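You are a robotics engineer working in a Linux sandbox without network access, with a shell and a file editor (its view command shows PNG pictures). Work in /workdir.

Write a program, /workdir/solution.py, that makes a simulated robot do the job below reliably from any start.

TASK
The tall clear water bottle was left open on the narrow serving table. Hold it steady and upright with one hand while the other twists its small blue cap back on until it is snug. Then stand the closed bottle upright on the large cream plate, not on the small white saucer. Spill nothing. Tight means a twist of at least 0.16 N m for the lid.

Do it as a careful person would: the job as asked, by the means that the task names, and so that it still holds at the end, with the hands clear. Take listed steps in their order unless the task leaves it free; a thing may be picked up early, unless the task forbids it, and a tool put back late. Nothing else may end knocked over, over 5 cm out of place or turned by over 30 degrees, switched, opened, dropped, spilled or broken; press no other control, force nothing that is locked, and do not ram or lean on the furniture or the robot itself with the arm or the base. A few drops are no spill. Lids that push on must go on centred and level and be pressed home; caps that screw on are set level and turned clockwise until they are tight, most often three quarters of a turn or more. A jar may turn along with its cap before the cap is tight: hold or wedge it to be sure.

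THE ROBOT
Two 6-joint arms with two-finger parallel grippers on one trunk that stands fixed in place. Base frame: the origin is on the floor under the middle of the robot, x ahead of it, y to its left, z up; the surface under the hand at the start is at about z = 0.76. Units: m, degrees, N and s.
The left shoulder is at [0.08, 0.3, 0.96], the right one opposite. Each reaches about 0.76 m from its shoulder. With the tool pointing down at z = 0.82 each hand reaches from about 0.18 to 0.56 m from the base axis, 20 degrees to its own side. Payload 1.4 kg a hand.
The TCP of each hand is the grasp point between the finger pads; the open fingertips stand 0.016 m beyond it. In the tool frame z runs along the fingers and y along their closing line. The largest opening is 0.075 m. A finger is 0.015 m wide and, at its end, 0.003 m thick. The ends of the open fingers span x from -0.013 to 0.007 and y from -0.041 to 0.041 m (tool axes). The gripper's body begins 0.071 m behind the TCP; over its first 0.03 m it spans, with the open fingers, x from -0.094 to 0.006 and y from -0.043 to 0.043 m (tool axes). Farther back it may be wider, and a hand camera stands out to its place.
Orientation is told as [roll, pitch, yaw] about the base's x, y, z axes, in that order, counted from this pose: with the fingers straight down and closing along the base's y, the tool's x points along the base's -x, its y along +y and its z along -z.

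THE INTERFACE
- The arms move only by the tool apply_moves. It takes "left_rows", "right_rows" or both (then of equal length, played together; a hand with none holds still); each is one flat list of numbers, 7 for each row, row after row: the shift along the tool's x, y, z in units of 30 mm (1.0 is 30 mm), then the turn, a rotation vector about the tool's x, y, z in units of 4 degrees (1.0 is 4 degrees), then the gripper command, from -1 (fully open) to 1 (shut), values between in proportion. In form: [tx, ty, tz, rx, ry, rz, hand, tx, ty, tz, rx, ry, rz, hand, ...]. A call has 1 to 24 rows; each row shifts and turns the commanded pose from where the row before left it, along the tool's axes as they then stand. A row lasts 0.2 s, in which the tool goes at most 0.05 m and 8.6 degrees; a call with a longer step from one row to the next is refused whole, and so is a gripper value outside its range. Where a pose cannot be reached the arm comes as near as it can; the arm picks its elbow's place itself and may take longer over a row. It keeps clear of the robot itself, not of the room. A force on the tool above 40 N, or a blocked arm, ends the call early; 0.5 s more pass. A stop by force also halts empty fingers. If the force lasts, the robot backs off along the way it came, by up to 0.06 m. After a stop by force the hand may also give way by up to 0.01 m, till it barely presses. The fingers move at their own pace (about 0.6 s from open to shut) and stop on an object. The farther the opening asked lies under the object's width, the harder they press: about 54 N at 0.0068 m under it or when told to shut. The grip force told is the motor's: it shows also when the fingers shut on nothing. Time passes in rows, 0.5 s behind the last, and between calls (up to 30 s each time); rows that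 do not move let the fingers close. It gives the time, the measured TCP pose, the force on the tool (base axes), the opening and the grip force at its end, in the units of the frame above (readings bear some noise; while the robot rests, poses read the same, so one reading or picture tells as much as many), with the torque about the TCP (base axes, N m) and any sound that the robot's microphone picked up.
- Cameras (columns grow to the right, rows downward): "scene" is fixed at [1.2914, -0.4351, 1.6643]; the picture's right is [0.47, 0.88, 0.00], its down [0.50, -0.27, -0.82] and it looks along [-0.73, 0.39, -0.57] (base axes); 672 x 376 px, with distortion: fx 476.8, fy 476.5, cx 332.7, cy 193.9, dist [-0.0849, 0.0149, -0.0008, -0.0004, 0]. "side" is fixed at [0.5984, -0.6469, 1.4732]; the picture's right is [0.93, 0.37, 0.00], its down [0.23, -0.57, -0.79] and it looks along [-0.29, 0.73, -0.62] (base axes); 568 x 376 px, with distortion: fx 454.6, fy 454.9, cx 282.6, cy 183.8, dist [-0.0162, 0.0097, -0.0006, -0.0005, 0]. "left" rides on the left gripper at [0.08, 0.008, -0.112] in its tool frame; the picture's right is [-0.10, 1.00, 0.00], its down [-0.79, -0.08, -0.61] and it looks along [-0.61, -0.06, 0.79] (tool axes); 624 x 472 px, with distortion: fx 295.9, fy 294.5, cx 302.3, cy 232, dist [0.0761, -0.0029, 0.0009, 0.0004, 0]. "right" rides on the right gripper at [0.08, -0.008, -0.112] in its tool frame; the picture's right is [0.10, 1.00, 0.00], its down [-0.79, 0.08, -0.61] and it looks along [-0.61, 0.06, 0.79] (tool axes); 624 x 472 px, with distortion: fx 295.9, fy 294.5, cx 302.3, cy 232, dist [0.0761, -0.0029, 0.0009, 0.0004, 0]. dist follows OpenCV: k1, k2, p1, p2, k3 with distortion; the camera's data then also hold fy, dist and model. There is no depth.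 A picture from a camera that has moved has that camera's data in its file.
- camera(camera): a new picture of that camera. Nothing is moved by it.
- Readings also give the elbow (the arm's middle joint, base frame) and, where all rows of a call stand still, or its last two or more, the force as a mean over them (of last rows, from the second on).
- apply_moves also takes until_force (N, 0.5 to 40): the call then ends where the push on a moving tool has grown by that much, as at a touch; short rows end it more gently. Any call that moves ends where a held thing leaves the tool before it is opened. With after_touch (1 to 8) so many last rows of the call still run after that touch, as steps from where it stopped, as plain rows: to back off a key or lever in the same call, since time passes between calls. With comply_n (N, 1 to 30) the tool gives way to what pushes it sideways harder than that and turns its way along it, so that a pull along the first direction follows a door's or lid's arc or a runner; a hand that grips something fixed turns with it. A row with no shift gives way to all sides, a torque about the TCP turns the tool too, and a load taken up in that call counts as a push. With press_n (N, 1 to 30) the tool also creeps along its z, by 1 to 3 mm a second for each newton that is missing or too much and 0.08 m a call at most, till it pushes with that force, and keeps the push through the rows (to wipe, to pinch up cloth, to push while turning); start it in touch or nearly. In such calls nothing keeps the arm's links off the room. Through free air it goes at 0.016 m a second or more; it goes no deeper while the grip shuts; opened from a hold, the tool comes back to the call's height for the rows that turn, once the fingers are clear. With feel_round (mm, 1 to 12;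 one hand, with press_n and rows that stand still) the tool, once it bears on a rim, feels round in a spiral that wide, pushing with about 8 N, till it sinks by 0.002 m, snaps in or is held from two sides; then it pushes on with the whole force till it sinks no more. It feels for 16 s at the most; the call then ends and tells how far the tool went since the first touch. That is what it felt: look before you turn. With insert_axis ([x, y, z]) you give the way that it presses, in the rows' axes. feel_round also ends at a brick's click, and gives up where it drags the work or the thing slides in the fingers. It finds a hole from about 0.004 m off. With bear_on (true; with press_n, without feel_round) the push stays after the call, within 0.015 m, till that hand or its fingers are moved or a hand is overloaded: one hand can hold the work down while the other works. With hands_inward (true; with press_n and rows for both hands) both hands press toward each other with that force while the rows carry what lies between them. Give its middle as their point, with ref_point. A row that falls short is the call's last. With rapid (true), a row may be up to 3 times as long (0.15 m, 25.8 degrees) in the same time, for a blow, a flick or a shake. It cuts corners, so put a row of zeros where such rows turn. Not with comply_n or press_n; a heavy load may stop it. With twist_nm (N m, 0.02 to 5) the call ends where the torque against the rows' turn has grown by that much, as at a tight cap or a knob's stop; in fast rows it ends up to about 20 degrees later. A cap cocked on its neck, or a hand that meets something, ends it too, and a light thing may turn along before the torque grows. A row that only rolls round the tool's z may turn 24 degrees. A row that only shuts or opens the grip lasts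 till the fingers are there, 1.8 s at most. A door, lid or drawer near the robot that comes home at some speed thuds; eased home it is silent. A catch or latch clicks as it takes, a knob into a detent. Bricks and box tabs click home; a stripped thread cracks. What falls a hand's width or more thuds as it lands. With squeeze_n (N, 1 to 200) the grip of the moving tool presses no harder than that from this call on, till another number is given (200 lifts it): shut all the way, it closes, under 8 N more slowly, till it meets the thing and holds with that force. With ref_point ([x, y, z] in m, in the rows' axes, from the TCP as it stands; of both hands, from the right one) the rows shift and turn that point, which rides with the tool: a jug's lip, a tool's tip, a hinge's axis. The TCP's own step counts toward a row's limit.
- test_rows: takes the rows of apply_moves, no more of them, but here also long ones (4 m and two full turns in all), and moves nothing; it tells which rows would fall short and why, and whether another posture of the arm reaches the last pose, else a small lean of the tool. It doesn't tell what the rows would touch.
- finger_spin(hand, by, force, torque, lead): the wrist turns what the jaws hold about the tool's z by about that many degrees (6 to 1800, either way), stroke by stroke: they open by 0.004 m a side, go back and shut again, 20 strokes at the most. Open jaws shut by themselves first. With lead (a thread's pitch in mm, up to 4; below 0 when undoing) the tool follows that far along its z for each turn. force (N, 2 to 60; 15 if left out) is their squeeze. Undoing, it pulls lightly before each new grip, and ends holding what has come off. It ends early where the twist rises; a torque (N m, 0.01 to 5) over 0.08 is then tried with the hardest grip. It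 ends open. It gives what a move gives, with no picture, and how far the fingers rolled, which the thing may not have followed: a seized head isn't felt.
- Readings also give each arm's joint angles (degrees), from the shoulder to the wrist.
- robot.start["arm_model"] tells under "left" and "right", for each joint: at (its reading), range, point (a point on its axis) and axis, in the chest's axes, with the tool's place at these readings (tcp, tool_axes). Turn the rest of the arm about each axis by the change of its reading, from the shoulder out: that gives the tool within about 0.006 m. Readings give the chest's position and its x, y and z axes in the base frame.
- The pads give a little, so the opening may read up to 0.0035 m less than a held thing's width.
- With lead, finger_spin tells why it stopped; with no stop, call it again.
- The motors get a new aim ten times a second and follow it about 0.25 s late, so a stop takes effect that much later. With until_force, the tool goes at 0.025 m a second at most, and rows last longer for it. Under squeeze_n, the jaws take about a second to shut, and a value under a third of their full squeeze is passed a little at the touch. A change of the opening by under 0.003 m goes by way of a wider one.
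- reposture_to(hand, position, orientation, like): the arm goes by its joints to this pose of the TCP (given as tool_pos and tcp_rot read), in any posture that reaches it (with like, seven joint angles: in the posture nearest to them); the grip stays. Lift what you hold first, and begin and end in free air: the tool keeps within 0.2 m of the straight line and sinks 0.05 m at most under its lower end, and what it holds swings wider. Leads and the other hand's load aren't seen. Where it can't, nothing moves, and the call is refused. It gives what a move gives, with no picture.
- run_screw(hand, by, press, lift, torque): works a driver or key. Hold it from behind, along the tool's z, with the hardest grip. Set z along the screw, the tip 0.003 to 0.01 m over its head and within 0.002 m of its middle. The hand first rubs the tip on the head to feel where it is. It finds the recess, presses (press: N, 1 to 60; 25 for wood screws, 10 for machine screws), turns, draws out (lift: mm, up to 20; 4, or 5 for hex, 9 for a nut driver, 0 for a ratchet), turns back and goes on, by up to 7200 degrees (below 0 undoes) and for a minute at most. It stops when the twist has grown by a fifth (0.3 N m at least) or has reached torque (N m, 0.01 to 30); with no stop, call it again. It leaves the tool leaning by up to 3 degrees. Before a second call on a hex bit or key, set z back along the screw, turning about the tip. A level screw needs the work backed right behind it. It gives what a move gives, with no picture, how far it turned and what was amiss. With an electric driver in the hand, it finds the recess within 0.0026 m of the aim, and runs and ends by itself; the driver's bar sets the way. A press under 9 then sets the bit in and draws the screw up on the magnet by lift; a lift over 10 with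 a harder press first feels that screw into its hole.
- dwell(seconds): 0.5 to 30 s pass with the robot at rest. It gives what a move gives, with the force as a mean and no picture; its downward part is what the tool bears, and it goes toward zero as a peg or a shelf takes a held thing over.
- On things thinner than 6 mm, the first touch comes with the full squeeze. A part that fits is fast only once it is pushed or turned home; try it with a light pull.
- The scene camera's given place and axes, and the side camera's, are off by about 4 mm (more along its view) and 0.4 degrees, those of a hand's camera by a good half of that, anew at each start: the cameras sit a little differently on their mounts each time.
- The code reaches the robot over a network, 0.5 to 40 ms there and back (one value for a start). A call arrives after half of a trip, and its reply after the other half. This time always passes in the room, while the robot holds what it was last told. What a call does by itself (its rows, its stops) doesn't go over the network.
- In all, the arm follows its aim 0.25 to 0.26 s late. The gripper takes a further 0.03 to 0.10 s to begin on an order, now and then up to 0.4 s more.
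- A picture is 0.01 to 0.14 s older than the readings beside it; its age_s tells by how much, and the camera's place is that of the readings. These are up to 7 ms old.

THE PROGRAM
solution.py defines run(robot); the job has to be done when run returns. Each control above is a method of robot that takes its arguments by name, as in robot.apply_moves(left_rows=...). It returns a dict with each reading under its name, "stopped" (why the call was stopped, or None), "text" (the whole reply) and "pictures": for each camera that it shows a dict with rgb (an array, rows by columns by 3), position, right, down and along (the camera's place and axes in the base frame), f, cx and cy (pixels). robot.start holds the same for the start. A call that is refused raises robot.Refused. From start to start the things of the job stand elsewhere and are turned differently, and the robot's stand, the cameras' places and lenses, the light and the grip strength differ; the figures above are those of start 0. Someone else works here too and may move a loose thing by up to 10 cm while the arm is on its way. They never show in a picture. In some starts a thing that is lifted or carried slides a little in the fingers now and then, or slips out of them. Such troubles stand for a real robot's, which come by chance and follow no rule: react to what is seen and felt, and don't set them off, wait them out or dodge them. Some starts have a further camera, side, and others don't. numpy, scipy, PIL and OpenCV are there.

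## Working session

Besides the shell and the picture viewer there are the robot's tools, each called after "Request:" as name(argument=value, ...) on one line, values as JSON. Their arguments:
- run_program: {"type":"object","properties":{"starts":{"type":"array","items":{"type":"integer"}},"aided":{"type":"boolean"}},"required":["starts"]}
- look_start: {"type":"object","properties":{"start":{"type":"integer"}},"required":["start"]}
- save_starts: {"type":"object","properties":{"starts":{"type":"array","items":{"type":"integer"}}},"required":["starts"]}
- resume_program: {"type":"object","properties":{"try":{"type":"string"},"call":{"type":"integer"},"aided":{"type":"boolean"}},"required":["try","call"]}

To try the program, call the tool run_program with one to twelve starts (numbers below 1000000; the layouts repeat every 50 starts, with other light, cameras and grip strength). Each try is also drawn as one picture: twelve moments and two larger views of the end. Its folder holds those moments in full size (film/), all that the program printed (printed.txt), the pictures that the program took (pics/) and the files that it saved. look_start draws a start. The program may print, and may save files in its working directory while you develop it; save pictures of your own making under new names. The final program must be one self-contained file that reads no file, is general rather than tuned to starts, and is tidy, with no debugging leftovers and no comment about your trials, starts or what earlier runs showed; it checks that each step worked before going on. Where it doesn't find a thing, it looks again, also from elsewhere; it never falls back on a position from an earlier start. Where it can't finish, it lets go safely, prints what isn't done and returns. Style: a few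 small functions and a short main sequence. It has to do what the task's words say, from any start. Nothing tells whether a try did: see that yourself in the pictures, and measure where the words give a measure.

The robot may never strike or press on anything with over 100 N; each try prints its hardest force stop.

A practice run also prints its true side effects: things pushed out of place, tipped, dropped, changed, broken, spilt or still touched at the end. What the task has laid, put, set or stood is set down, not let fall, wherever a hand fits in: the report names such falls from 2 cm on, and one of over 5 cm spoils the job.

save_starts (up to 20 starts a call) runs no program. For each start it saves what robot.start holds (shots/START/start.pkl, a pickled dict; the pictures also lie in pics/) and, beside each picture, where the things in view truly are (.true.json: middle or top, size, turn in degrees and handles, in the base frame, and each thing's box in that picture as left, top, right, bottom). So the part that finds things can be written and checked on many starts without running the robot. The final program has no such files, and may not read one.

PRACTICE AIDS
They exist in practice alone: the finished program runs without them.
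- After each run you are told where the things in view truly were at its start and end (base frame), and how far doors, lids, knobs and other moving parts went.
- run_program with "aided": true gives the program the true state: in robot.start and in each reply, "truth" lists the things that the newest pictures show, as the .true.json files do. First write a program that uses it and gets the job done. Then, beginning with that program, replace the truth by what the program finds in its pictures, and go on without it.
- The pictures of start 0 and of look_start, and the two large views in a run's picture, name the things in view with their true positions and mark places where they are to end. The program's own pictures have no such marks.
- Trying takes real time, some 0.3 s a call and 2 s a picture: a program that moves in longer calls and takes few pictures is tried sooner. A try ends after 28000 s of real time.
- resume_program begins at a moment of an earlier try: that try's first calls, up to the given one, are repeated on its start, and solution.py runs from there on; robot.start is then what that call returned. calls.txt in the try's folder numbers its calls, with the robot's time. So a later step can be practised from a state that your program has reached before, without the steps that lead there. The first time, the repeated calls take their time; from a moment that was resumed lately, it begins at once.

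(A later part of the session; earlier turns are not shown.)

Request:
run_program(starts=[99,149,199,1101,206,403,478,96,463,424,435,440], aided=true)

```text
start 99: the program ran to its end; ended at 336 s after 296 calls; force stops 0; side effects: none; picture: runs/064_start99/film.png
truly, at the start (base frame, m): water bottle middle [0.524, -0.267, 0.866], turned -38.0 degrees; side plate middle [0.569, 0.377, 0.77], turned -44.0 degrees; lid middle [0.63, -0.229, 0.766], turned -90.0 degrees
truly, at the end (base frame, m): water bottle middle [0.576, 0.375, 0.873], turned 27.0 degrees; side plate middle [0.569, 0.377, 0.77], turned -44.0 degrees; lid middle [0.576, 0.375, 0.976], turned 60.0 degrees
[54 p17] TEXT bear ['stopped in row 6 (right hand): the arm was blocked; the comm']
[55 p17] TEXT bear ['stopped in row 10 (right hand): the arm was blocked; the com']
[61 p17] RESYNC right [4,3,8]
[134 p34] SEATED after 2 want [0.8,0.0] B[535,-92,867]t0 C[534,-91,973]t0y-75
[244 p54] stroke True 16.91 [-0.21,0.22,0.30,0.36,0.36,0.39,0.61] 30.6 B[536,-89,868]t3 C[532,-85,971]t3y12
The cap is tight after 264 degrees, with 0.61 N m at the wrist.
[277 p69] watch 0.74 10.6 0.0 true 11.4
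[287 p73] end 0.88 [-2.800,-0.700] [7,-2] B[576,375,873]t0 C[576,375,976]t0y60
[292 p75] check False [-6,-6] [-7,-0] [6,3]
[296 p77] time 335.4
Done: the closed bottle stands on the plate.

start 149: the program ran to its end; ended at 371 s after 319 calls; force stops 0; side effects: none; picture: runs/064_start149/film.png
truly, at the start (base frame, m): water bottle middle [0.524, -0.267, 0.866], turned -38.0 degrees; side plate middle [0.569, 0.377, 0.77], turned -44.0 degrees; lid middle [0.63, -0.229, 0.766], turned -90.0 degrees
truly, at the end (base frame, m): water bottle middle [0.576, 0.373, 0.873], turned 31.0 degrees; side plate middle [0.569, 0.377, 0.77], turned -44.0 degrees; lid middle [0.576, 0.373, 0.976], turned 65.0 degrees
[45 p13] TEXT bear ['stopped in row 6 (right hand): the arm was blocked; the comm']
[46 p13] TEXT bear ['stopped in row 11 (right hand): the arm was blocked; the com']
[47 p13] TEXT bear ['stopped in row 10 (right hand): the arm was blocked; the com']
[48 p13] TEXT bear ['stopped in row 10 (right hand): the arm was blocked; the com']
[49 p13] TEXT bear ['stopped in row 10 (right hand): the arm was blocked; the com']
[50 p13] TEXT bear ['stopped in row 5 (right hand): the arm was blocked; the comm']
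[138 p33] SEATED after 5 want [-1.0,0.0] B[528,-97,867]t0 C[528,-97,973]t0y-73
[268 p54] stroke True 19.45 [-0.15,0.20,0.32,0.35,0.35,0.38,0.61] 31.1 B[530,-94,867]t2 C[529,-91,971]t2y14
The cap is tight after 266 degrees, with 0.61 N m at the wrist.
[273 p54] RESYNC right [-3,1,-0]
[310 p72] end 0.88 [-2.800,-0.300] [7,-4] B[576,373,873]t0 C[576,373,976]t0y65
[315 p74] check False [-1,-10] [-8,-1] [0,5]
[319 p76] time 371.1
Done: the closed bottle stands on the plate.

start 199: the program ran to its end; ended at 355 s after 320 calls; force stops 0; side effects: none; picture: runs/064_start199/film.png
truly, at the start (base frame, m): water bottle middle [0.524, -0.267, 0.866], turned -38.0 degrees; side plate middle [0.569, 0.377, 0.77], turned -44.0 degrees; lid middle [0.63, -0.229, 0.766], turned -90.0 degrees
truly, at the end (base frame, m): water bottle middle [0.571, 0.368, 0.873], turned 27.0 degrees; side plate middle [0.569, 0.377, 0.77], turned -44.0 degrees; lid middle [0.571, 0.368, 0.976], turned 72.0 degrees
[52 p16] TEXT bear ['stopped in row 6 (right hand): the arm was blocked; the comm']
[62 p18] RESYNC right [3,-1,3]
[134 p34] SEATED after 1 want [0.8,0.0] B[532,-108,867]t0 C[532,-108,973]t0y-75
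[240 p53] stroke True 26.46 [-0.16,0.34,0.38,0.38,0.38,0.57] 30.9 B[533,-108,867]t0 C[533,-107,970]t0y14
The cap is tight after 268 degrees, with 0.57 N m at the wrist.
[248 p55] TEXT bear ['stopped in row 8 (left hand): the held thing left the tool; ']
[249 p55] SLID 84 30.7 B[528,-106,868]t4 C[523,-102,971]t4y22
Trouble: the bottle slipped in the hand
[311 p80] end 0.9 [-3.600,-0.700] [2,-9] B[571,368,873]t0 C[571,368,976]t0y72
[316 p82] check False [-2,-1] [1,1] [5,-7]
[320 p84] time 355.2
Done: the closed bottle stands on the plate.

start 1101: the program ran to its end; ended at 287 s after 235 calls; force stops 0; side effects: none; picture: runs/064_start1101/film.png
truly, at the start (base frame, m): water bottle middle [0.442, -0.275, 0.866], turned 6.0 degrees; side plate middle [0.414, 0.141, 0.77], turned 5.0 degrees; lid middle [0.438, -0.34, 0.766], turned -90.0 degrees
truly, at the end (base frame, m): water bottle middle [0.411, 0.147, 0.873], turned 75.0 degrees; side plate middle [0.414, 0.141, 0.77], turned 5.0 degrees; lid middle [0.411, 0.147, 0.976], turned 93.0 degrees
[44 p12] SLID 66 43.9 B[438,-272,868]t4 C[438,-340,766]t0y-90
Trouble: the bottle slipped in the hand
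[52 p15] hover left None B[443,-279,866]t0 C[438,-340,766]t0y-90
[121 p32] SEATED after 2 want [-0.2,-0.2] B[408,-181,867]t0 C[409,-181,973]t0y-64
[190 p43] stroke True 5.63 [-0.10,0.28,0.35,0.42] 30.6 B[405,-184,867]t1 C[403,-184,970]t1y23
The cap is tight after 281 degrees, with 0.42 N m at the wrist.
[225 p58] end 0.87 [1.000,0.500] [-3,6] B[411,147,873]t0 C[411,147,976]t0y93
[228 p58] RESYNC left [-6,2,-7]
[231 p60] check False [-1,-1] [-4,-8] [-5,-1]
[235 p62] time 286.5
Done: the closed bottle stands on the plate.

start 206: the program ran to its end; ended at 263 s after 220 calls; force stops 0; side effects: none; picture: runs/064_start206/film.png
truly, at the start (base frame, m): water bottle middle [0.504, -0.232, 0.866], turned -104.0 degrees; side plate middle [0.603, 0.249, 0.77], turned 142.0 degrees; lid middle [0.63, -0.267, 0.766], turned -90.0 degrees
truly, at the end (base frame, m): water bottle middle [0.596, 0.249, 0.873], turned -58.0 degrees; side plate middle [0.603, 0.249, 0.77], turned 142.0 degrees; lid middle [0.596, 0.249, 0.976], turned 56.0 degrees
[26 p9] hover left None B[504,-232,866]t0 C[630,-267,766]t0y-90
[103 p26] SEATED after 1 want [0.8,0.0] B[496,-130,867]t0 C[496,-130,973]t0y-73
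[174 p38] stroke True 53.74 [-0.05,0.28,0.32,0.36,0.38,0.34,0.38,0.48] 30.4 B[496,-132,867]t1 C[497,-134,970]t1y16
The cap is tight after 271 degrees, with 0.48 N m at the wrist.
[199 p49] watch 0.46 -7.5 -1.4 true -1.8
[211 p54] end 0.88 [2.700,1.600] [-7,0] B[596,249,873]t0 C[596,249,976]t0y56
[216 p56] check False [-6,2] [-3,1] [-4,-1]
[220 p58] time 263.2
Done: the closed bottle stands on the plate.

start 403: the program ran to its end; ended at 314 s after 258 calls; force stops 0; side effects: none; picture: runs/064_start403/film.png
truly, at the start (base frame, m): water bottle middle [0.526, -0.334, 0.866], turned -32.0 degrees; side plate middle [0.442, 0.163, 0.77], turned 81.0 degrees; lid middle [0.48, -0.46, 0.766], turned -90.0 degrees
truly, at the end (base frame, m): water bottle middle [0.461, 0.168, 0.873], turned 55.0 degrees; side plate middle [0.442, 0.163, 0.77], turned 82.0 degrees; lid middle [0.461, 0.168, 0.976], turned 78.0 degrees
[51 p16] watch 0.48 7.7 0.0 true 2.0
[53 p17] watch 0.41 9.4 0.0 true 4.1
[55 p18] watch 0.46 -4.8 0.0 true 5.7
[125 p33] SEATED after 1 want [0.8,0.0] B[459,-203,867]t0 C[459,-202,973]t1y-64
[185 p43] stroke True 23.57 [-0.14,0.17,0.34,0.35,0.33,0.31,0.41,0.55] 30.8 B[456,-208,867]t2 C[455,-212,971]t3y23
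The cap is tight after 274 degrees, with 0.55 N m at the wrist.
[193 p45] TEXT bear ['stopped in row 8 (left hand): the held thing left the tool; ']
[194 p45] SLID 90 28.7 B[443,-188,868]t6 C[450,-196,971]t6y19
Trouble: the bottle slipped in the hand
[249 p66] end 0.9 [-1.800,2.200] [19,5] B[461,168,873]t0 C[461,168,976]t0y78
[254 p68] check False [-1,-2] [-15,-8] [5,-1]
[258 p70] time 314.0
Done: the closed bottle stands on the plate.

start 478: the program ran to its end; ended at 347 s after 262 calls; force stops 0; side effects: none; picture: runs/064_start478/film.png
truly, at the start (base frame, m): water bottle middle [0.543, -0.504, 0.866], turned 117.0 degrees; side plate middle [0.457, 0.17, 0.77], turned -24.0 degrees; lid middle [0.48, -0.587, 0.766], turned -90.0 degrees
truly, at the end (base frame, m): water bottle middle [0.461, 0.161, 0.873], turned -168.0 degrees; side plate middle [0.457, 0.17, 0.77], turned -24.0 degrees; lid middle [0.461, 0.161, 0.976], turned 98.0 degrees
[35 p14] hover right None B[543,-504,866]t0 C[480,-587,766]t0y-90
[55 p19] watch 0.63 35.8 0.0 true 40.7
[84 p31] hover left [40,-35,0] B[461,-201,866]t0 C[480,-587,766]t0y-90
[175 p53] SEATED after 8 want [-1.0,-0.2] B[460,-203,867]t0 C[460,-203,973]t0y-36
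[217 p60] stroke True 53.46 [-0.14,0.17,0.31,0.31,0.36,0.39,0.37,0.43] 30.6 B[458,-206,867]t2 C[457,-210,971]t2y50
The cap is tight after 277 degrees, with 0.43 N m at the wrist.
[253 p76] end 0.86 [1.300,-1.200] [4,-9] B[461,161,873]t0 C[461,161,976]t0y98
[258 p78] check False [0,-2] [-4,-1] [-0,-8]
[262 p80] time 346.8
Done: the closed bottle stands on the plate.

start 96: the program ran to its end; ended at 326 s after 301 calls; force stops 0; side effects: none; picture: runs/064_start96/film.png
truly, at the start (base frame, m): water bottle middle [0.467, 0.014, 0.866], turned -110.0 degrees; side plate middle [0.124, 0.58, 0.77], turned -2.0 degrees; lid middle [0.617, 0.062, 0.766], turned -45.0 degrees; cloth napkin middle [0.759, 0.405, 0.768]; paper tissue middle [0.533, 0.69, 0.763]
truly, at the end (base frame, m): water bottle middle [0.131, 0.575, 0.873], turned 47.0 degrees; side plate middle [0.124, 0.58, 0.77], turned -2.0 degrees; lid middle [0.131, 0.575, 0.976], turned -174.0 degrees
[42 p13] watch 0.49 -1.4 0.0 true 1.6
[44 p14] watch 0.49 1.0 0.0 true 0.8
[46 p15] watch 0.46 2.0 0.0 true 0.0
[103 p27] SEATED after 3 want [0.8,0.0] B[409,104,867]t1 C[409,103,973]t1y-29
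[243 p51] stroke True 16.69 [-0.17,0.24,0.33,0.34,0.42] 30.8 B[410,103,867]t0 C[409,103,970]t1y63
The cap is tight after 266 degrees, with 0.42 N m at the wrist.
[260 p58] watch 0.45 -7.2 -1.1 true -1.9
[291 p73] end 0.89 [0.200,-0.600] [7,-5] B[131,575,873]t0 C[131,575,976]t0y-174
[297 p75] check False [2,-2] [-2,3] [4,1]
[301 p77] time 325.5
Done: the closed bottle stands on the plate.

start 463: the program ran to its end; ended at 471 s after 372 calls; force stops 0; side effects: none; picture: runs/064_start463/film.png
truly, at the start (base frame, m): water bottle middle [0.29, 0.161, 0.866], turned 62.0 degrees; side plate middle [0.041, 0.595, 0.77], turned -178.0 degrees; lid middle [0.52, 0.088, 0.766], turned -45.0 degrees; cloth napkin middle [0.724, 0.369, 0.768]; paper tissue middle [0.498, 0.655, 0.763]
truly, at the end (base frame, m): water bottle middle [0.042, 0.59, 0.873], turned -143.0 degrees; side plate middle [0.041, 0.595, 0.77], turned -178.0 degrees; lid middle [0.042, 0.59, 0.976], turned -116.0 degrees
[44 p13] watch 0.76 39.3 0.0 true 42.2
[46 p13] SLID 94 32.2 B[282,151,867]t2 C[520,88,766]t0y-45
Trouble: the bottle slipped in the hand
[96 p29] watch 0.49 -0.0 0.0 true 0.6
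[178 p47] SEATED after 2 want [0.8,0.0] B[417,156,867]t0 C[418,156,973]t0y-30
[256 p61] TEXT regrip ['stopped in row 1 (right hand): the held thing left the tool;']
Trouble: the cap was not gripped again
[280 p64] stroke True 49.71 [-0.09,0.37,0.32,0.34,0.38,0.31,0.47] 30.1 B[420,158,867]t2 C[422,156,971]t2y62
The cap is tight after 286 degrees, with 0.47 N m at the wrist.
[289 p67] watch 0.63 44.1 0.0 true 46.7
[290 p67] TEXT bear ['stopped in row 6 (left hand): the held thing left the tool; ']
[291 p67] SLID 103 28.5 B[404,168,867]t2 C[405,172,971]t2y60
Trouble: the bottle slipped in the hand
[362 p96] end 0.83 [0.300,0.300] [1,-5] B[42,590,873]t0 C[42,590,976]t0y-116
[368 p98] check False [0,-4] [-1,-3] [0,-4]
[372 p100] time 471.3
Done: the closed bottle stands on the plate.

start 424: the program ran to its end; ended at 496 s after 431 calls; force stops 0; side effects: none; picture: runs/064_start424/film.png
truly, at the start (base frame, m): water bottle middle [0.575, 0.04, 0.866], turned 93.0 degrees; side plate middle [0.364, 0.363, 0.77], turned 55.0 degrees; cloth napkin middle [0.724, 0.369, 0.768]; lid middle [0.669, -0.061, 0.766], turned -45.0 degrees; paper tissue middle [0.498, 0.655, 0.763]
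truly, at the end (base frame, m): water bottle middle [0.363, 0.358, 0.873], turned 166.0 degrees; side plate middle [0.364, 0.363, 0.77], turned 55.0 degrees; lid middle [0.363, 0.358, 0.976], turned 144.0 degrees
[41 p13] watch 0.63 31.3 0.0 true 33.5
Trouble: the cap is not where it was seen
Trouble: the cap is not where it was seen
Trouble: the cap is not where it was seen
Trouble: the cap is not where it was seen
[223 p67] SEATED after 1 want [0.8,0.0] B[518,80,867]t0 C[518,80,973]t0y-25
[388 p94] stroke True 27.03 [-0.14,0.24,0.31,0.39,0.34,0.40,0.43] 30.1 B[519,79,867]t1 C[520,78,970]t1y66
The cap is tight after 271 degrees, with 0.43 N m at the wrist.
[422 p109] end 0.89 [3.600,-3.000] [-1,-5] B[363,358,873]t0 C[363,358,976]t0y144
[427 p111] check False [1,3] [-4,1] [-5,-7]
[431 p113] time 495.5
Done: the closed bottle stands on the plate.

start 435: the program ran to its end; ended at 231 s after 190 calls; force stops 0; side effects: none; picture: runs/064_start435/film.png
truly, at the start (base frame, m): water bottle middle [0.43, -0.157, 0.866], turned -107.0 degrees; side plate middle [0.448, 0.359, 0.77], turned 157.0 degrees; lid middle [0.409, -0.34, 0.766], turned -90.0 degrees; cloth napkin middle [0.823, -0.251, 0.768]
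truly, at the end (base frame, m): water bottle middle [0.452, 0.364, 0.873], turned -6.0 degrees; side plate middle [0.448, 0.359, 0.77], turned 157.0 degrees; lid middle [0.452, 0.364, 0.976], turned 129.0 degrees
[86 p22] SEATED after 2 want [1.0,0.2] B[430,-158,867]t0 C[430,-158,973]t0y-62
[136 p31] stroke True 26.15 [-0.11,0.20,0.25,0.34,0.36,0.37,0.35,0.47] 30.7 B[429,-160,867]t0 C[429,-161,970]t1y27
The cap is tight after 273 degrees, with 0.47 N m at the wrist.
[155 p39] watch 0.49 1.9 0.0 true 0.4
[181 p51] end 0.88 [-3.300,3.400] [4,5] B[452,364,873]t0 C[452,364,976]t0y129
[186 p53] check False [3,9] [1,-10] [2,-14]
[190 p55] time 231.3
Done: the closed bottle stands on the plate.

start 440: the program ran to its end; ended at 215 s after 174 calls; force stops 0; side effects: none; picture: runs/064_start440/film.png
truly, at the start (base frame, m): water bottle middle [0.343, -0.111, 0.866], turned -53.0 degrees; side plate middle [0.469, 0.213, 0.77], turned 120.0 degrees; lid middle [0.48, -0.263, 0.766], turned -90.0 degrees; cloth napkin middle [0.823, -0.251, 0.768]
truly, at the end (base frame, m): water bottle middle [0.482, 0.219, 0.873], turned 5.0 degrees; side plate middle [0.469, 0.213, 0.77], turned 120.0 degrees; lid middle [0.482, 0.219, 0.976], turned 88.0 degrees
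[99 p25] SEATED after 4 want [-0.2,0.2] B[345,-111,867]t0 C[345,-112,973]t0y-61
[130 p31] stroke True 102.51 [-0.06,0.20,0.33,0.37,0.43] 30.9 B[343,-113,867]t1 C[342,-114,970]t1y29
The cap is tight after 271 degrees, with 0.43 N m at the wrist.
[165 p46] end 0.91 [1.000,-0.900] [13,6] B[482,219,873]t0 C[482,219,976]t0y88
[170 p48] check False [10,12] [-10,2] [-7,-3]
[174 p50] time 214.8
Done: the closed bottle stands on the plate.
```

```bash
cd /workdir; ls; ls dev; wc -l dev/p*.py; cat runs/064_start424/notes.txt | head -100
```

```text
dev
pics
runs
shots
solution.py
start0
tab.py
a.txt
b.png
b.txt
bak1
bak2
bak3
bak4
bak5
bak6
bak7
base0.py
build.sh
crop.py
dbg.py
e1.py
e10.py
e11.py
e2.py
e3.py
e4.py
e5.py
e6.py
e7.py
e8.py
e9.py
f1.py
final.sh
final_v1.py
geo.py
grid.py
hover.pkl
kin.py
lib.py
m1.py
m2.py
mont.py
neck.pkl
neck2_A100.pkl
neck2_S3.pkl
neck_A100.pkl
neck_A25.pkl
neck_A50.pkl
neck_L1.pkl
neck_N0.5.pkl
neck_N1.pkl
neck_S3.pkl
neck_S6.pkl
o.png
o2.png
p0_head.py
p1_arm.py
p2_see.py
p3_job.py
p3_old.py
rect.py
sc0.png
sc1.png
sc2.png
sd0.png
show.py
sight.pkl
sv0.pkl
sv1.pkl
t1.py
t10.py
t11.py
t12.py
t13.py
t14.py
t15.py
t16.py
t2.py
t20.py
t21.py
t22.py
t23.py
t24.py
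t25.py
t26.py
t27.py
t28.py
t29.py
t3.py
t30.py
t31.py
t32.py
t33.py
t34.py
t35.py
t36.py
t37.py
t38.py
t39.py
t4.py
t40.py
t41.py
t42.py
t43.py
t44.py
t45.py
t46.py
t47.py
t48.py
t49.py
t5.py
t50.py
t51.py
t52.py
t53.py
t54.py
t55.py
t56.py
t57.py
t58.py
t59.py
t6.py
t60.py
t61.py
t62.py
t63.py
t64.py
t65.py
t66.py
t7.py
t8.py
t9.py
v1.py
x_confirm.py
x_force.py
x_hop.py
x_look.py
x_moved.py
x_off.py
x_side.py
x_test.py
x_tight.py
   57 dev/p0_head.py
  132 dev/p1_arm.py
  196 dev/p2_see.py
  630 dev/p3_job.py
  365 dev/p3_old.py
 1380 total
[20 p6] survey [-5,-0] [-0,3] [1,4]
[25 p9] hover left [4,2,0] B[575,40,866]t0 C[669,-61,766]t0y-45
[27 p10] first 0.83 [7,3,-7] [-2.000,-1.700] B[575,40,866]t0 C[669,-61,766]t0y-45
[30 p11] close 0.85 [3,3,-8] [2.600,-3.700] B[575,40,866]t0 C[669,-61,766]t0y-45
[34 p12] close 0.85 [4,2,-6] [1.500,-3.100] B[575,40,866]t0 C[669,-61,766]t0y-45
[38 p12] before B[575,40,866]t0 C[669,-61,766]t0y-45
[39 p12] grip 63.9 [577,38,844] B[574,38,867]t1 C[669,-61,766]t0y-45
[40 p12] carry 0 4.4 [10,-4,9] lag [4,-3,25] 63.1 B[579,35,867]t1 C[669,-61,766]t0y-45
[41 p13] watch 0.63 31.3 0.0 true 33.5
[42 p13] carry 0 3.84 [-0,1,-16] lag [12,-7,46] 63.1 B[567,40,872]t5 C[669,-61,766]t0y-45
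[43 p14] watch 0.68 31.3 31.3 true 34.6
[44 p14] carry 0.5 4.29 [-4,-2,-15] lag [16,-4,47] 63.1 B[540,57,873]t5 C[669,-61,766]t0y-45
[45 p15] watch 0.68 31.1 31.3 true 34.8
[46 p15] carry 1.0 4.69 [0,-2,-8] lag [14,-4,41] 63.1 B[521,78,881]t4 C[669,-61,766]t0y-45
[47 p16] watch 0.68 31.3 31.3 true 33.8
[48 p16] set down [-0,-1,5] 33 63.1 B[522,79,868]t3 C[669,-61,766]t0y-45
[55 p19] hover left [-14,3,0] B[517,82,866]t0 C[669,-61,766]t0y-45
[57 p20] first 0.84 [-11,5,-7] [-1.400,-1.100] B[517,82,866]t0 C[669,-61,766]t0y-45
[61 p21] close 0.84 [-14,5,-8] [0.700,-2.200] B[517,82,866]t0 C[669,-61,766]t0y-45
[64 p22] close 0.86 [-13,3,-6] [0.600,-1.900] B[517,82,866]t0 C[669,-61,766]t0y-45
[69 p22] before B[517,82,866]t0 C[669,-61,766]t0y-45
[70 p22] grip 63.2 [519,81,842] B[516,80,867]t1 C[669,-61,766]t0y-45
[74 p23] cap 0.72 [10,-3,-26] [4.400,-2.600] 42 B[516,80,867]t0 C[669,-61,766]t0y-45
[75 p23] cap hover 42
[76 p24] cap 0.7 [4,1,6] [0.700,0.100] 42 B[516,80,867]t0 C[669,-61,766]t0y-45
[79 p25] cap 0.7 [-4,1,5] [3.800,-0.500] 42 B[517,80,867]t0 C[669,-61,766]t0y-45
[83 p26] cap 0.65 [1,2,-0] [2.400,-3.600] 42 B[517,80,867]t0 C[669,-61,766]t0y-45
[83 p26] TROUBLE the cap is not where it was seen B[517,80,867]t0 C[669,-61,766]t0y-45
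[99 p32] cap 0.73 [11,-3,-26] [6.000,-5.000] 42 B[517,80,867]t0 C[669,-61,766]t0y-45
[100 p32] cap hover 42
[101 p33] cap 0.7 [4,1,6] [0.900,0.600] 43 B[517,80,867]t0 C[669,-61,766]t0y-45
[105 p34] cap 0.7 [-5,-1,6] [0.600,4.100] 42 B[517,80,867]t0 C[669,-61,766]t0y-45
[110 p35] cap 0.64 [3,3,-2] [3.900,-5.000] 42 B[517,80,867]t0 C[669,-61,766]t0y-45
[110 p35] TROUBLE the cap is not where it was seen B[517,80,867]t0 C[669,-61,766]t0y-45
[126 p41] cap 0.73 [12,-2,-26] [5.400,-3.000] 43 B[517,80,867]t0 C[669,-61,766]t0y-45
[127 p41] cap hover 42
[128 p42] cap 0.7 [5,2,6] [0.500,-0.500] 43 B[517,80,867]t0 C[669,-61,766]t0y-45
[133 p43] cap 0.68 [-7,-2,7] [1.200,3.300] 42 B[517,80,867]t0 C[669,-61,766]t0y-45
[138 p44] cap 0.65 [3,3,-1] [1.700,-0.800] 42 B[517,80,867]t0 C[669,-61,766]t0y-45
[138 p44] TROUBLE the cap is not where it was seen B[517,80,867]t0 C[669,-61,766]t0y-45
[154 p50] cap 0.71 [12,-3,-27] [2.700,-1.400] 43 B[517,80,867]t0 C[669,-61,766]t0y-45
[155 p50] cap hover 42
[156 p51] cap 0.69 [3,1,7] [1.500,-0.100] 43 B[517,80,867]t0 C[669,-61,766]t0y-45
[161 p52] cap 0.69 [-2,1,5] [3.200,-0.800] 42 B[517,80,867]t0 C[669,-61,766]t0y-45
[165 p53] cap 0.64 [1,2,-0] [1.700,-2.200] 42 B[517,80,867]t0 C[669,-61,766]t0y-45
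[165 p53] TROUBLE the cap is not where it was seen B[517,80,867]t0 C[669,-61,766]t0y-45
[181 p59] cap 0.73 [14,-1,-27] [4.600,-3.900] 43 B[518,79,867]t0 C[669,-61,766]t0y-45
[182 p59] cap hover 42
[183 p60] cap 0.71 [5,2,6] [0.300,-0.400] 43 B[518,79,867]t0 C[669,-61,766]t0y-45
[188 p61] cap 0.69 [-5,-0,6] [3.000,-0.800] 42 B[518,79,867]t0 C[669,-61,766]t0y-45
[193 p62] cap 0.68 [-4,-1,3] [0.800,3.500] 42 B[518,79,867]t0 C[669,-61,766]t0y-45
[198 p62] cap low [1,-0,1] B[518,79,867]t0 C[669,-61,766]t0y-45
[199 p62] cap grip 30.8 B[518,79,867]t0 C[670,-64,767]t0y-45
[203 p63] neck 0.75 [7.8,-3.8,-1.2] [0,-1,-8] B[518,79,867]t0 C[510,79,1009]t6y-26
[204 p64] in hand 0.76 [-2.9,-3.7,2.7] B[518,79,867]t0 C[510,79,1009]t6y-26
[207 p65] in hand 0.77 [-3.8,-4.6,2.2] B[518,79,867]t0 C[519,83,1004]t5y-25
[207 p65] neck_open 0.75 [1.5,-1.4,0.6]
[212 p66] in hand 0.78 [-3.9,-4.3,2.5] B[518,79,867]t0 C[522,82,997]t4y-25
[212 p66] neck_open 0.76 [-1.0,-0.3,1.4]
[218 p67] rest 0.68 off [9.4,1.6] true [10.5,1.7] moved [3.1,2.6,-1.1] B[518,80,867]t0 C[525,88,979]t2y-25
[223 p67] SEATED after 1 want [0.8,0.0] B[518,80,867]t0 C[518,80,973]t0y-25
[224 p68] neck_capped 0.79 [-0.5,-0.8,0.5]
[224 p68] ranges 42 [69.000,34.000] -24.76
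[225 p68] stroke False 5.03 [0.12] 30.7 B[518,80,867]t0 C[518,80,973]t0y-30
[230 p69] neck_capped 0.83 [-1.8,3.4,-0.0]
[235 p70] neck_capped 0.82 [-1.3,4.8,-0.6]
[240 p71] neck_capped 0.81 [0.3,-1.3,0.3]
[245 p72] neck_capped 0.8 [0.7,-1.3,0.0]
[249 p72] stroke False 34.06 [0.16] 30.5 B[518,79,867]t0 C[518,78,973]t1y-64
[254 p73] neck_capped 0.87 [1.2,-2.3,-1.2]
[259 p74] neck_capped 0.79 [0.0,1.2,0.6]
[261 p74] stroke False 34.22 [0.14] 30.3 B[518,79,867]t1 C[519,78,972]t1y-98
[266 p75] neck_capped 0.85 [1.4,-0.2,1.4]
[271 p76] neck_capped 0.76 [0.3,2.0,0.2]
[276 p77] neck_capped 0.81 [-2.3,0.0,0.2]
[281 p78] neck_capped 0.82 [0.7,0.8,-0.2]
[283 p78] stroke False 34.41 [0.15] 30.5 B[518,78,867]t1 C[519,77,972]t1y-132
[288 p79] neck_capped 0.88 [0.6,-4.6,-0.3]
[293 p80] neck_capped 0.83 [1.1,2.7,-1.1]
[298 p81] neck_capped 0.79 [-1.6,1.7,0.2]
[303 p82] neck_capped 0.82 [-0.8,-0.3,0.4]
[309 p82] stroke False 33.96 [0.14] 29.9 B[518,79,867]t1 C[519,77,972]t1y-166
[314 p83] neck_capped 0.87 [1.4,-4.5,-7.5]
[319 p84] neck_capped 0.81 [-0.5,-0.3,-1.0]
[323 p85] neck_capped 0.8 [1.6,4.0,0.4]
[327 p86] neck_capped 0.82 [-2.1,0.8,0.6]
[333 p86] stroke False 34.21 [0.17] 29.5 B[518,79,867]t1 C[519,78,971]t1y160
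[338 p87] neck_capped 0.86 [1.2,-5.2,-6.9]
[343 p88] neck_capped 0.8 [1.2,4.0,-0.7]
[348 p89] neck_capped 0.82 [-2.1,0.2,0.8]
[353 p90] neck_capped 0.83 [-1.3,-1.6,0.6]
[359 p90] stroke False 34.19 [0.16] 30.3 B[518,79,867]t1 C[518,78,971]t1y126
[364 p91] neck_capped 0.88 [0.5,-1.6,-4.8]
[369 p92] neck_capped 0.8 [0.3,1.2,0.5]
[371 p92] stroke False 33.77 [0.18] 30.3 B[518,79,867]t1 C[519,77,971]t1y93
[376 p93] neck_capped 0.87 [0.8,-1.3,-0.4]
[380 p94] neck_capped 0.81 [-0.3,1.2,0.3]
[388 p94] stroke True 27.03 [-0.14,0.24,0.31,0.39,0.34,0.40,0.43] 30.1 B[519,79,867]t1 C[520,78,970]t1y66
[395 p96] plate [-5,-3] [155,-284] B[519,79,867]t1 C[520,78,970]t1y67
[396 p96] carry 0 4.4 [1,2,-9] lag [12,-8,40] 62.8 B[517,80,895]t3 C[521,77,999]t3y66
```

```bash
cd /workdir/dev; cat p0_head.py p1_arm.py
```

```text
"""Screw the cap onto the open water bottle, then stand the bottle on the large plate."""
from contextlib import suppress
from functools import lru_cache

import cv2
import numpy as np
from scipy.optimize import least_squares
from scipy.spatial.transform import Rotation

UP = np.array([0.0, 0.0, 1.0])
TOOL_DOWN = np.diag([-1.0, 1.0, -1.0])
TABLE = 0.76
JOINT_STIFFNESS = np.array([80, 80, 80, 10, 10, 10])


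class Trouble(Exception):
    """A step that did not work."""


# ---------------------------------------------------------------- geometry

def unit(v):
    return v / (np.linalg.norm(v, axis=-1, keepdims=True) + 1e-12)


def turn(degrees):
    return Rotation.from_rotvec(np.radians(degrees)).as_matrix()


def angles(matrix):
    return np.degrees(Rotation.from_matrix(matrix).as_rotvec())


def facing(yaw, pitch):
    """Tool axes with the fingers heading along yaw and pointing pitch degrees below level."""
    return turn(yaw * UP) @ turn([0, pitch - 90, 0]) @ TOOL_DOWN


def yaw_of(rot):
    return float(np.degrees(np.arctan2(-rot[0, 1], rot[1, 1])))


def pitch_of(rot):
    return float(np.degrees(np.arctan2(-rot[2, 2], -rot[2, 0])))


def heading(yaw):
    return turn(yaw * UP)[:, 0]


def at_height(p, z):
    return np.array([p[0], p[1], z])


def apart(a, b):
    return float(np.hypot(a[0] - b[0], a[1] - b[1]))


# ---------------------------------------------------------------- moving

class Arm:
    """One arm: keeps track of its commanded pose and commands only what its joints can reach."""

    def __init__(self, robot, name):
        self.robot, self.name, self.grip, self.load = robot, name, -1.0, 0.0
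        self.first_height, self.grip_height, self.slips, self.missed_grips = 0.0, 0.0, 0, 0
        self.pitch, self.picked_at, self.table, self.slant = 90, None, TABLE, 0.0
        model, chest = robot.start["arm_model"][name], np.array(robot.start["chest position"])
        joints = [i for i, axis in enumerate(model["axis"]) if any(axis)]
        self.zero, limits, points, axes = (np.array(model[key], float)[joints] for key in ("at", "range", "point", "axis"))
        self.limits = np.array([limits[:, 0] + [3, 3, 36, 3, 3, 3], limits[:, 1] - 3])
        self.points, self.axes = points + chest, unit(axes)
        self.tcp_zero = model["tcp"] + chest
        self.rot_zero = Rotation.from_matrix(np.transpose(model["tool_axes"])).as_matrix()
        self.base = at_height(self.points[0], 0)
        self.read(robot.start)
        self.aim, self.aim_rot = self.goal, self.goal_rot = self.pos, self.rot

    def read(self, reply):
        self.pos = np.array(reply[self.name + "_tool_pos"])
        self.rot = Rotation.from_euler("xyz", reply[self.name + "_tcp_rot"], degrees=True).as_matrix() @ TOOL_DOWN
        self.gap = reply[self.name + "_finger_gap"]
        self.force, self.moment = np.array(reply[self.name + "_wrist_force"]), np.array(reply[self.name + "_moment"])

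    def bearing(self, p):
        return float(np.degrees(np.arctan2(p[1] - self.base[1], p[0] - self.base[0])))

    def polar(self, radius, yaw, z):
        return self.base + radius * heading(yaw) + z * UP

    def chain(self, joints):
        """Tool position, tool axes and Jacobian at these joint angles."""
        rot, shift, points, axes = np.eye(3), np.zeros(3), [], []
        for point, axis, step in zip(self.points, self.axes, turn(self.axes * (joints - self.zero)[:, None])):
            points.append(rot @ point + shift)
            axes.append(rot @ axis)
            rot, shift = rot @ step, shift + rot @ (point - step @ point)
        tcp = rot @ self.tcp_zero + shift
        return tcp, rot @ self.rot_zero, np.c_[np.cross(axes, tcp - np.array(points)), axes].T

    def posture(self, pos, rot):
        """The joint angles that come nearest to a pose, and by how much (m) they miss it."""
        weights = np.array([1, 1, 1, 0.3, 0.3, 0.3])

        def miss(joints):
            reached, reached_rot, _ = self.chain(joints)
            return weights * np.r_[reached - pos, np.radians(angles(reached_rot @ rot.T))]

        swing = self.zero[0] + self.axes[0, 2] * (self.bearing(pos) - self.bearing(self.tcp_zero))
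        fit = least_squares(miss, np.clip([swing, 35, 105, 0, 90, 0], *self.limits), bounds=self.limits, max_nfev=30,
                            jac=lambda joints: np.radians(weights[:, None] * self.chain(joints)[2]), gtol=1e-10)
        return fit.x, np.linalg.norm(fit.fun)

    def reaches(self, pos, rot, spare=4):
        joints, miss = self.posture(pos, rot)
        return miss < 0.001 and (np.abs(self.limits - joints) > spare).all()

    def play(self, poses, **options):
        """Command a list of poses, one a row. Returns why the robot stopped early, or None."""
        for first in range(0, len(poses), 24):
            rows, aim, aim_rot = [], self.aim, self.aim_rot
            for pos, rot in poses[first:first + 24]:
                pos, rot, _ = self.chain(self.posture(pos, rot)[0])
                rows += [*(aim_rot.T @ (pos - aim) / 0.03), *(angles(aim_rot.T @ rot) / 4), self.grip]
                aim, aim_rot = pos, rot
            reply = self.robot.apply_moves(**{self.name + "_rows": [float(v) for v in rows]}, **options)
            self.read(reply)
            if "passed its limit" in reply["text"] and reply[self.name + "_joint angles"][3] < 48:
                self.limits[0, 2] = min(self.limits[0, 2] + 4, 50)  # with the elbow near straight, friction reads as force
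            if reply["stopped"] or "out of reach" in reply["text"]:
                self.aim, self.aim_rot = self.pos, self.rot
                return reply["stopped"]
            self.aim, self.aim_rot = aim, aim_rot
        return None

    def arc(self, pos, rot, to_pos, to_rot):
        """The way between two poses round the arm's base: its length, its turn and the pose at a share of it."""
        begin, end = (np.array([apart(p, self.base), self.bearing(p), p[2]]) for p in (pos, to_pos))
        swing = end[1] - begin[1]
        twist = angles(rot.T @ turn(-swing * UP) @ to_rot)
        return (np.linalg.norm((end - begin) * [1, np.radians(max(begin[0], end[0])), 1]),
                np.linalg.norm(rot @ twist + swing * UP),
                lambda share: (self.polar(*(begin + share * (end - begin))), turn(share * swing * UP) @ rot @ turn(share * twist)))

    def glide(self, pos, rot, speed=0.15, **options):
        """Ease the commanded pose to a new one."""
        length, degrees, along = self.arc(self.aim, self.aim_rot, pos, rot)
        count = int(1 + 1.5 * max(length / speed / 0.2, degrees / 7))
        t = np.arange(1, count + 1) / count
        return self.play([along(share) for share in t * t * (3 - 2 * t)], **options)

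    def braced(self, pos, rot, load):
        """What to command so that the soft joints, giving way under a load (N), bring the tool to a pose."""
        jacobian = self.chain(self.posture(pos, rot)[0])[2]
        sag = jacobian @ (jacobian[2] * load / JOINT_STIFFNESS)
        return pos + sag[:3], turn(np.degrees(sag[3:])) @ rot

    def bear(self, poses, load):
        """Go through poses with a load in the hand: pull a little harder than it needs, then leave a part of it to friction."""
        rows = [(self.aim, self.aim_rot)]
        for pos, rot in poses:
            length, _, along = self.arc(*rows[-1], *self.braced(pos, rot, 1.25 * load))
            rows += [along(share) for share in np.linspace(0, 1, int(length / 0.035) + 4)[1:]]
        self.goal, self.goal_rot, self.load = pos, rot, load
        return self.play(rows[1:] + [rows[-1], self.braced(pos, rot, 0.75 * load)])

    def move(self, pos, rot=None, **options):
        self.goal, self.goal_rot = pos, self.goal_rot if rot is None else rot
        if stop := self.glide(self.goal, self.goal_rot, **options):
            raise Trouble(stop)

    def reach(self, pos, rot=None, **options):
        """Go to a pose in free air and work off what friction has left of the way."""
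        self.move(pos, rot, **options)
        for _ in range(3):
            shift, twist = pos - self.pos, angles(self.goal_rot @ self.rot.T)
            if np.linalg.norm(shift) < 0.0012 and np.linalg.norm(twist) < 0.7:
                break
            self.glide(self.aim + 0.8 * shift, turn(0.7 * twist) @ self.aim_rot)
        if np.linalg.norm(pos - self.pos) > 0.012:
            raise Trouble(f"the {self.name} hand did not get to its place")

    def fingers(self, grip, **options):
        self.grip = grip
        self.play([(self.aim, self.aim_rot)], **options)

    def look(self):
        return View(self.robot.camera(camera=self.name)["pictures"][self.name])
```

```bash
cd /workdir/dev; cat p2_see.py
```

```text
# ---------------------------------------------------------------- seeing
# A pose is (x, y, z, lean_x, lean_y): the foot of a round thing and the slant of its axis.
# Pixels and picture directions are complex numbers, column + 1j * row.

class View:
    """A picture, with the means to score how well the outlines of round things lie on its edges."""

    def __init__(self, picture, doubt=0.025):
        self.lens, self.doubt = picture, doubt
        self.origin = np.array(picture["position"], float)
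        self.axes = np.array([picture[key] for key in ("right", "down", "along")], float)
        rgb = picture["rgb"].astype(np.float32)
        log, root = np.log(rgb + 15), np.sqrt(rgb + 5) / 3
        self.layers = {"light": log.mean(2), "blue": log[..., 2] - log[..., 0], "tint": root[..., 2] - root[..., 0]}

    def table_poses(self):
        """Upright poses on the table within the arms' range, about three pixels apart."""
        lens = self.lens
        rows, columns = np.mgrid[0:lens["rgb"].shape[0]:3, 0:lens["rgb"].shape[1]:3].reshape(2, -1)
        rays = np.c_[(columns - lens["cx"]) / lens["f"], (rows - lens["cy"]) / lens["fy"], np.ones(len(rows))] @ self.axes
        rays = rays[rays[:, 2] < -0.1]
        feet = self.origin + rays * (TABLE - self.origin[2]) / rays[:, 2:]
        feet = feet[(feet[:, 0] > -0.1) & (np.hypot(feet[:, 0], abs(feet[:, 1]) - 0.3) < 0.85)][:30000]
        return np.c_[feet, np.zeros((len(feet), 2))]

    def lathe(self, poses, radius, height, angle):
        """Pixels of points on round things; angle 0 faces the camera and rising angles run anticlockwise."""
        foot, axis = poses[:, :3] - self.origin, axis_of(poses)
        side = unit(np.cross(foot, axis))
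        frame = np.float32(np.stack([foot, axis, np.cross(side, axis), side]) @ self.axes.T).transpose(0, 2, 1)[..., None]
        radius, height, angle = np.float32(radius), np.float32(height), np.float32(np.radians(angle))
        x, y, depth = frame[0] + height * frame[1] + radius * np.cos(angle) * frame[2] + radius * np.sin(angle) * frame[3]
        x, y, lens = x / np.maximum(depth, 1e-3), y / np.maximum(depth, 1e-3), self.lens
        square = np.minimum(x * x + y * y, 2)
        bend = 1 + square * (float(lens["dist"][0]) + square * float(lens["dist"][1]))
        return x * bend * float(lens["f"]) + float(lens["cx"]) + 1j * (y * bend * float(lens["fy"]) + float(lens["cy"]))

    def flanks(self, poses, low, high, count=6):
        """Pixels of the two silhouette lines of a cone, given by (radius, height) at its ends."""
        radius, height = np.linspace(low, high, count).T
        away = self.origin - poses[:, None, :3]
        taper = (high[0] - low[0]) / (high[1] - low[1])
        cosine = (radius + taper * (away[..., 2] - height)) / np.hypot(away[..., 0], away[..., 1])
        angle = np.degrees(np.arccos(np.clip(cosine, -0.9, 0.9)))
        return self.lathe(poses, radius, height, angle), self.lathe(poses, radius, height, -angle)[:, ::-1]

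    def mean(self, pixels, layer):
        return sample(self.layers[layer], pixels).mean(1)

    @lru_cache(16)
    def edges(self, layer, blur, power, faint):
        image = cv2.GaussianBlur(self.layers[layer], (0, 0), 0.8)
        slope = (cv2.Sobel(image, -1, 1, 0) + 1j * cv2.Sobel(image, -1, 0, 1)) / 8
        field = (slope / np.hypot(abs(slope), faint)) ** power
        return cv2.GaussianBlur(np.dstack([field.real, field.imag]), (0, 0), blur)

    def match(self, curves, layer, blur, signed=True, faint=0.04):
        """-1..1 for each curve: how far the layer has an edge along it (if signed: rising to its left)."""
        power, step = 1 if signed else 2, np.diff(curves)
        field = sample(self.edges(layer, blur, power, faint), curves[:, 1:] - step / 2)
        normal = (-1j * step / (abs(step) + 1e-9)) ** power
        return (field[..., 0] * normal.real + field[..., 1] * normal.imag).mean(1)


def sample(image, pixels):
    return cv2.remap(image, np.float32(pixels.real), np.float32(pixels.imag), cv2.INTER_LINEAR)


def axis_of(pose):
    return unit(np.concatenate([pose[..., 3:5], np.ones_like(pose[..., :1])], -1))


NEAR_ARC = np.linspace(-65, 65, 8)
BODY = [((0.0304, 0.01), (0.0304, 0.058)), ((0.0315, 0.062), (0.0315, 0.13)), ((0.029, 0.14), (0.014, 0.18))]


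def bottle_outline(view, poses, blur):
    return np.mean([view.match(line, "light", blur, signed=False) for cone in BODY for line in view.flanks(poses, *cone)], 0)


def bottle_from_afar(view, poses, blur):
    """The bottle's outline, with a pale label that has a blue lower border."""
    low, high = (view.lathe(poses, 0.0315, height, NEAR_ARC) for height in (0.059, 0.1085))
    sides = sum(view.match(line, "light", blur) for line in view.flanks(poses, (0.0315, 0.07), (0.0315, 0.108), 4))
    label = sides - view.match(high, "light", blur) + view.match(low, "blue", blur)
    below, pale, above = (view.mean(view.lathe(poses, radius, height, NEAR_ARC[2:6]), "light")
                          for radius, height in ((0.03, 0.035), (0.0315, 0.092), (0.022, 0.16)))
    return (0.6 * bottle_outline(view, poses, blur) + 0.1 * label) * np.clip(0.7 + 2 * (pale - np.minimum(below, above)), 0.7, 1)


def bottle_close(view, poses, blur):
    """The bottle's outline and its label: a blue border, low at the back and high in front, and a blue line on top."""
    def border(height, blur):
        arc = view.lathe(poses, 0.0315, height, NEAR_ARC)
        return view.match(arc, "light", blur) - view.match(arc, "blue", blur)

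    foot = view.match(view.lathe(poses, 0.0315, 0.061, NEAR_ARC), "blue", blur)
    inner = np.minimum(0.8 * border(0.064, blur).clip(0) + 1.2 * border(0.0775, max(blur, 2)).clip(0), 1.6)
    return 0.55 * bottle_outline(view, poses, blur) + 0.09 * (1.5 * foot + inner - border(0.108, blur))


def cap_lying(view, poses, blur):
    """A blue disc: the near half of its lower rim and the far half of its upper one."""
    angle = np.r_[np.linspace(-90, 90, 9), np.linspace(90, 270, 9), -90]
    outline = view.lathe(poses, 0.0155, np.r_[[0] * 9, [0.013] * 9, 0], angle)
    inside = view.mean(view.lathe(poses, 0.008, 0.008, np.arange(0, 360, 60)), "blue")
    return view.match(outline, "blue", blur, faint=0.08) * np.clip(0.7 + inside, 0, 1)


def drum(view, poses, blur, radius, low, high):
    """The near lower rim and the sides of a blue cylinder."""
    angle = np.r_[[-85] * 4, np.linspace(-75, 75, 13), [85] * 4]
    height = np.interp(range(len(angle)), [0, 3, 17, 20], [high, low, low, high])
    return view.match(view.lathe(poses, radius, height, angle), "tint", blur, faint=0.15)


def cap_held(view, poses, blur):
    return drum(view, poses, blur, 0.0155, 0, 0.009)


def neck_open(view, poses, blur):
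    """The blue ring round the bottle's neck; the pose is that of the mouth above it."""
    inner = view.lathe(poses, 0.0144, -0.0123, np.linspace(-100, 100, 17))
    return (drum(view, poses, blur, 0.0157, -0.0159, -0.0123) - view.match(inner, "tint", blur, faint=0.15)) / 2


def neck_capped(view, poses, blur):
    """The ring and the cap above it; the pose is that of the mouth."""
    return drum(view, poses, blur, 0.0157, -0.0159, 0.003)


def cap_on_rim(view, poses, blur):
    """The cap level with the mouth. In place of a slant the pose holds the cap's offset from the mouth, 1 mm a degree."""
    cap, offset = poses * [1, 1, 1, 0, 0], np.degrees(poses[:, 3:]) / 1000 @ np.eye(2, 5)
    return 0.4 * cap_held(view, cap, blur) + 0.6 * neck_open(view, cap - offset, blur)


def plate_lying(view, poses, blur):
    """A pale disc of the large plate's size."""
    return view.match(view.lathe(poses, 0.099, 0.02, np.linspace(0, 360, 33)), "light", blur, faint=0.08)


CLUTTER = {bottle_from_afar: 0.48, cap_lying: 0.66, plate_lying: 0.6}


def fit(view, thing, guess, sideways, along, up=0.0, lean=0.0, count=2000):
    """The best pose of a thing within the given distances (m) and lean (degrees) of a guess, and its score."""
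    ahead = unit((guess[:3] - view.origin) * [1, 1, 0])
    across, lean = np.cross(UP, ahead), np.radians(lean)
    spread = np.zeros((5, 5))
    spread[:3, :3], spread[3:, 3:] = [sideways * across, along * ahead, up * UP], lean * np.eye(2)
    random = np.random.default_rng(0)
    steps = random.uniform(-1, 1, (4 * count, 5))
    for stage, blur in enumerate((3, 2, 2, 1, 1, 1, 0.5, 0.5, 0.5)):
        scores = thing(view, guess + steps @ spread, blur)
        best = steps[np.argsort(-scores)[:max(count // 40 >> stage, 4)]]
        shape = np.r_[0.12 * 0.6 ** stage * np.eye(5), (best - best.mean(0)) / np.sqrt(4 * len(best))]
        steps = random.permutation(np.resize(best, (count, 5))) + random.normal(size=(count, len(shape))) @ shape
        steps = np.r_[best, steps.clip(-1.3, 1.3)]
    return guess + best[0] @ spread, float(scores.max())


@lru_cache(48)
def sightings(view, thing, most=3):
    """The likeliest places of a thing on the table in one view, as (foot, score)."""
    poses, found = view.table_poses(), []
    scores = thing(view, poses, 2) if len(poses) else []
    while len(poses) and len(found) < most:
        peak = poses[np.argmax(scores)]
        size = np.linalg.norm(peak[:3] - view.origin)
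        pose, score = fit(view, thing, peak, 0.01 * size, 0.03 * size, 0.4 * view.doubt, 100 * view.doubt, count=200)
        found.append((pose[:3], score))
        others = np.linalg.norm(poses - peak, axis=1) > 0.05
        poses, scores = poses[others], scores[others]
    return found


def locate(views, thing, near=None, hidden=0.0):
    """The place on the table that the views agree on best for a thing of which a share may be hidden, or None."""
    floor = CLUTTER[thing] * (1 - hidden)
    seen = [(foot, (score - floor) ** 2, view) for view in views for foot, score in sightings(view, thing)
            if score > floor and (near is None or apart(foot, near) < 0.17)]
    groups = [[max(close, key=lambda sight: sight[1]) for view in views
               if (close := [sight for sight in seen if sight[2] is view and apart(sight[0], foot) < 5 * view.doubt])]
              for foot, _, _ in seen]
    best = max(groups, key=lambda group: sum(vote for _, vote, _ in group), default=[])
    if sum(vote for _, vote, _ in best) < 0.03:
        return None
    weights = [vote / view.doubt ** 4 for _, vote, view in best]
    return at_height(np.average([foot for foot, _, _ in best], 0, weights), TABLE)


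def fixed_views(robot):
    return [View(robot.camera(camera=name)["pictures"][name], doubt=0.012)
            for name in ("scene", "side") if name in robot.start["pictures"]]
```

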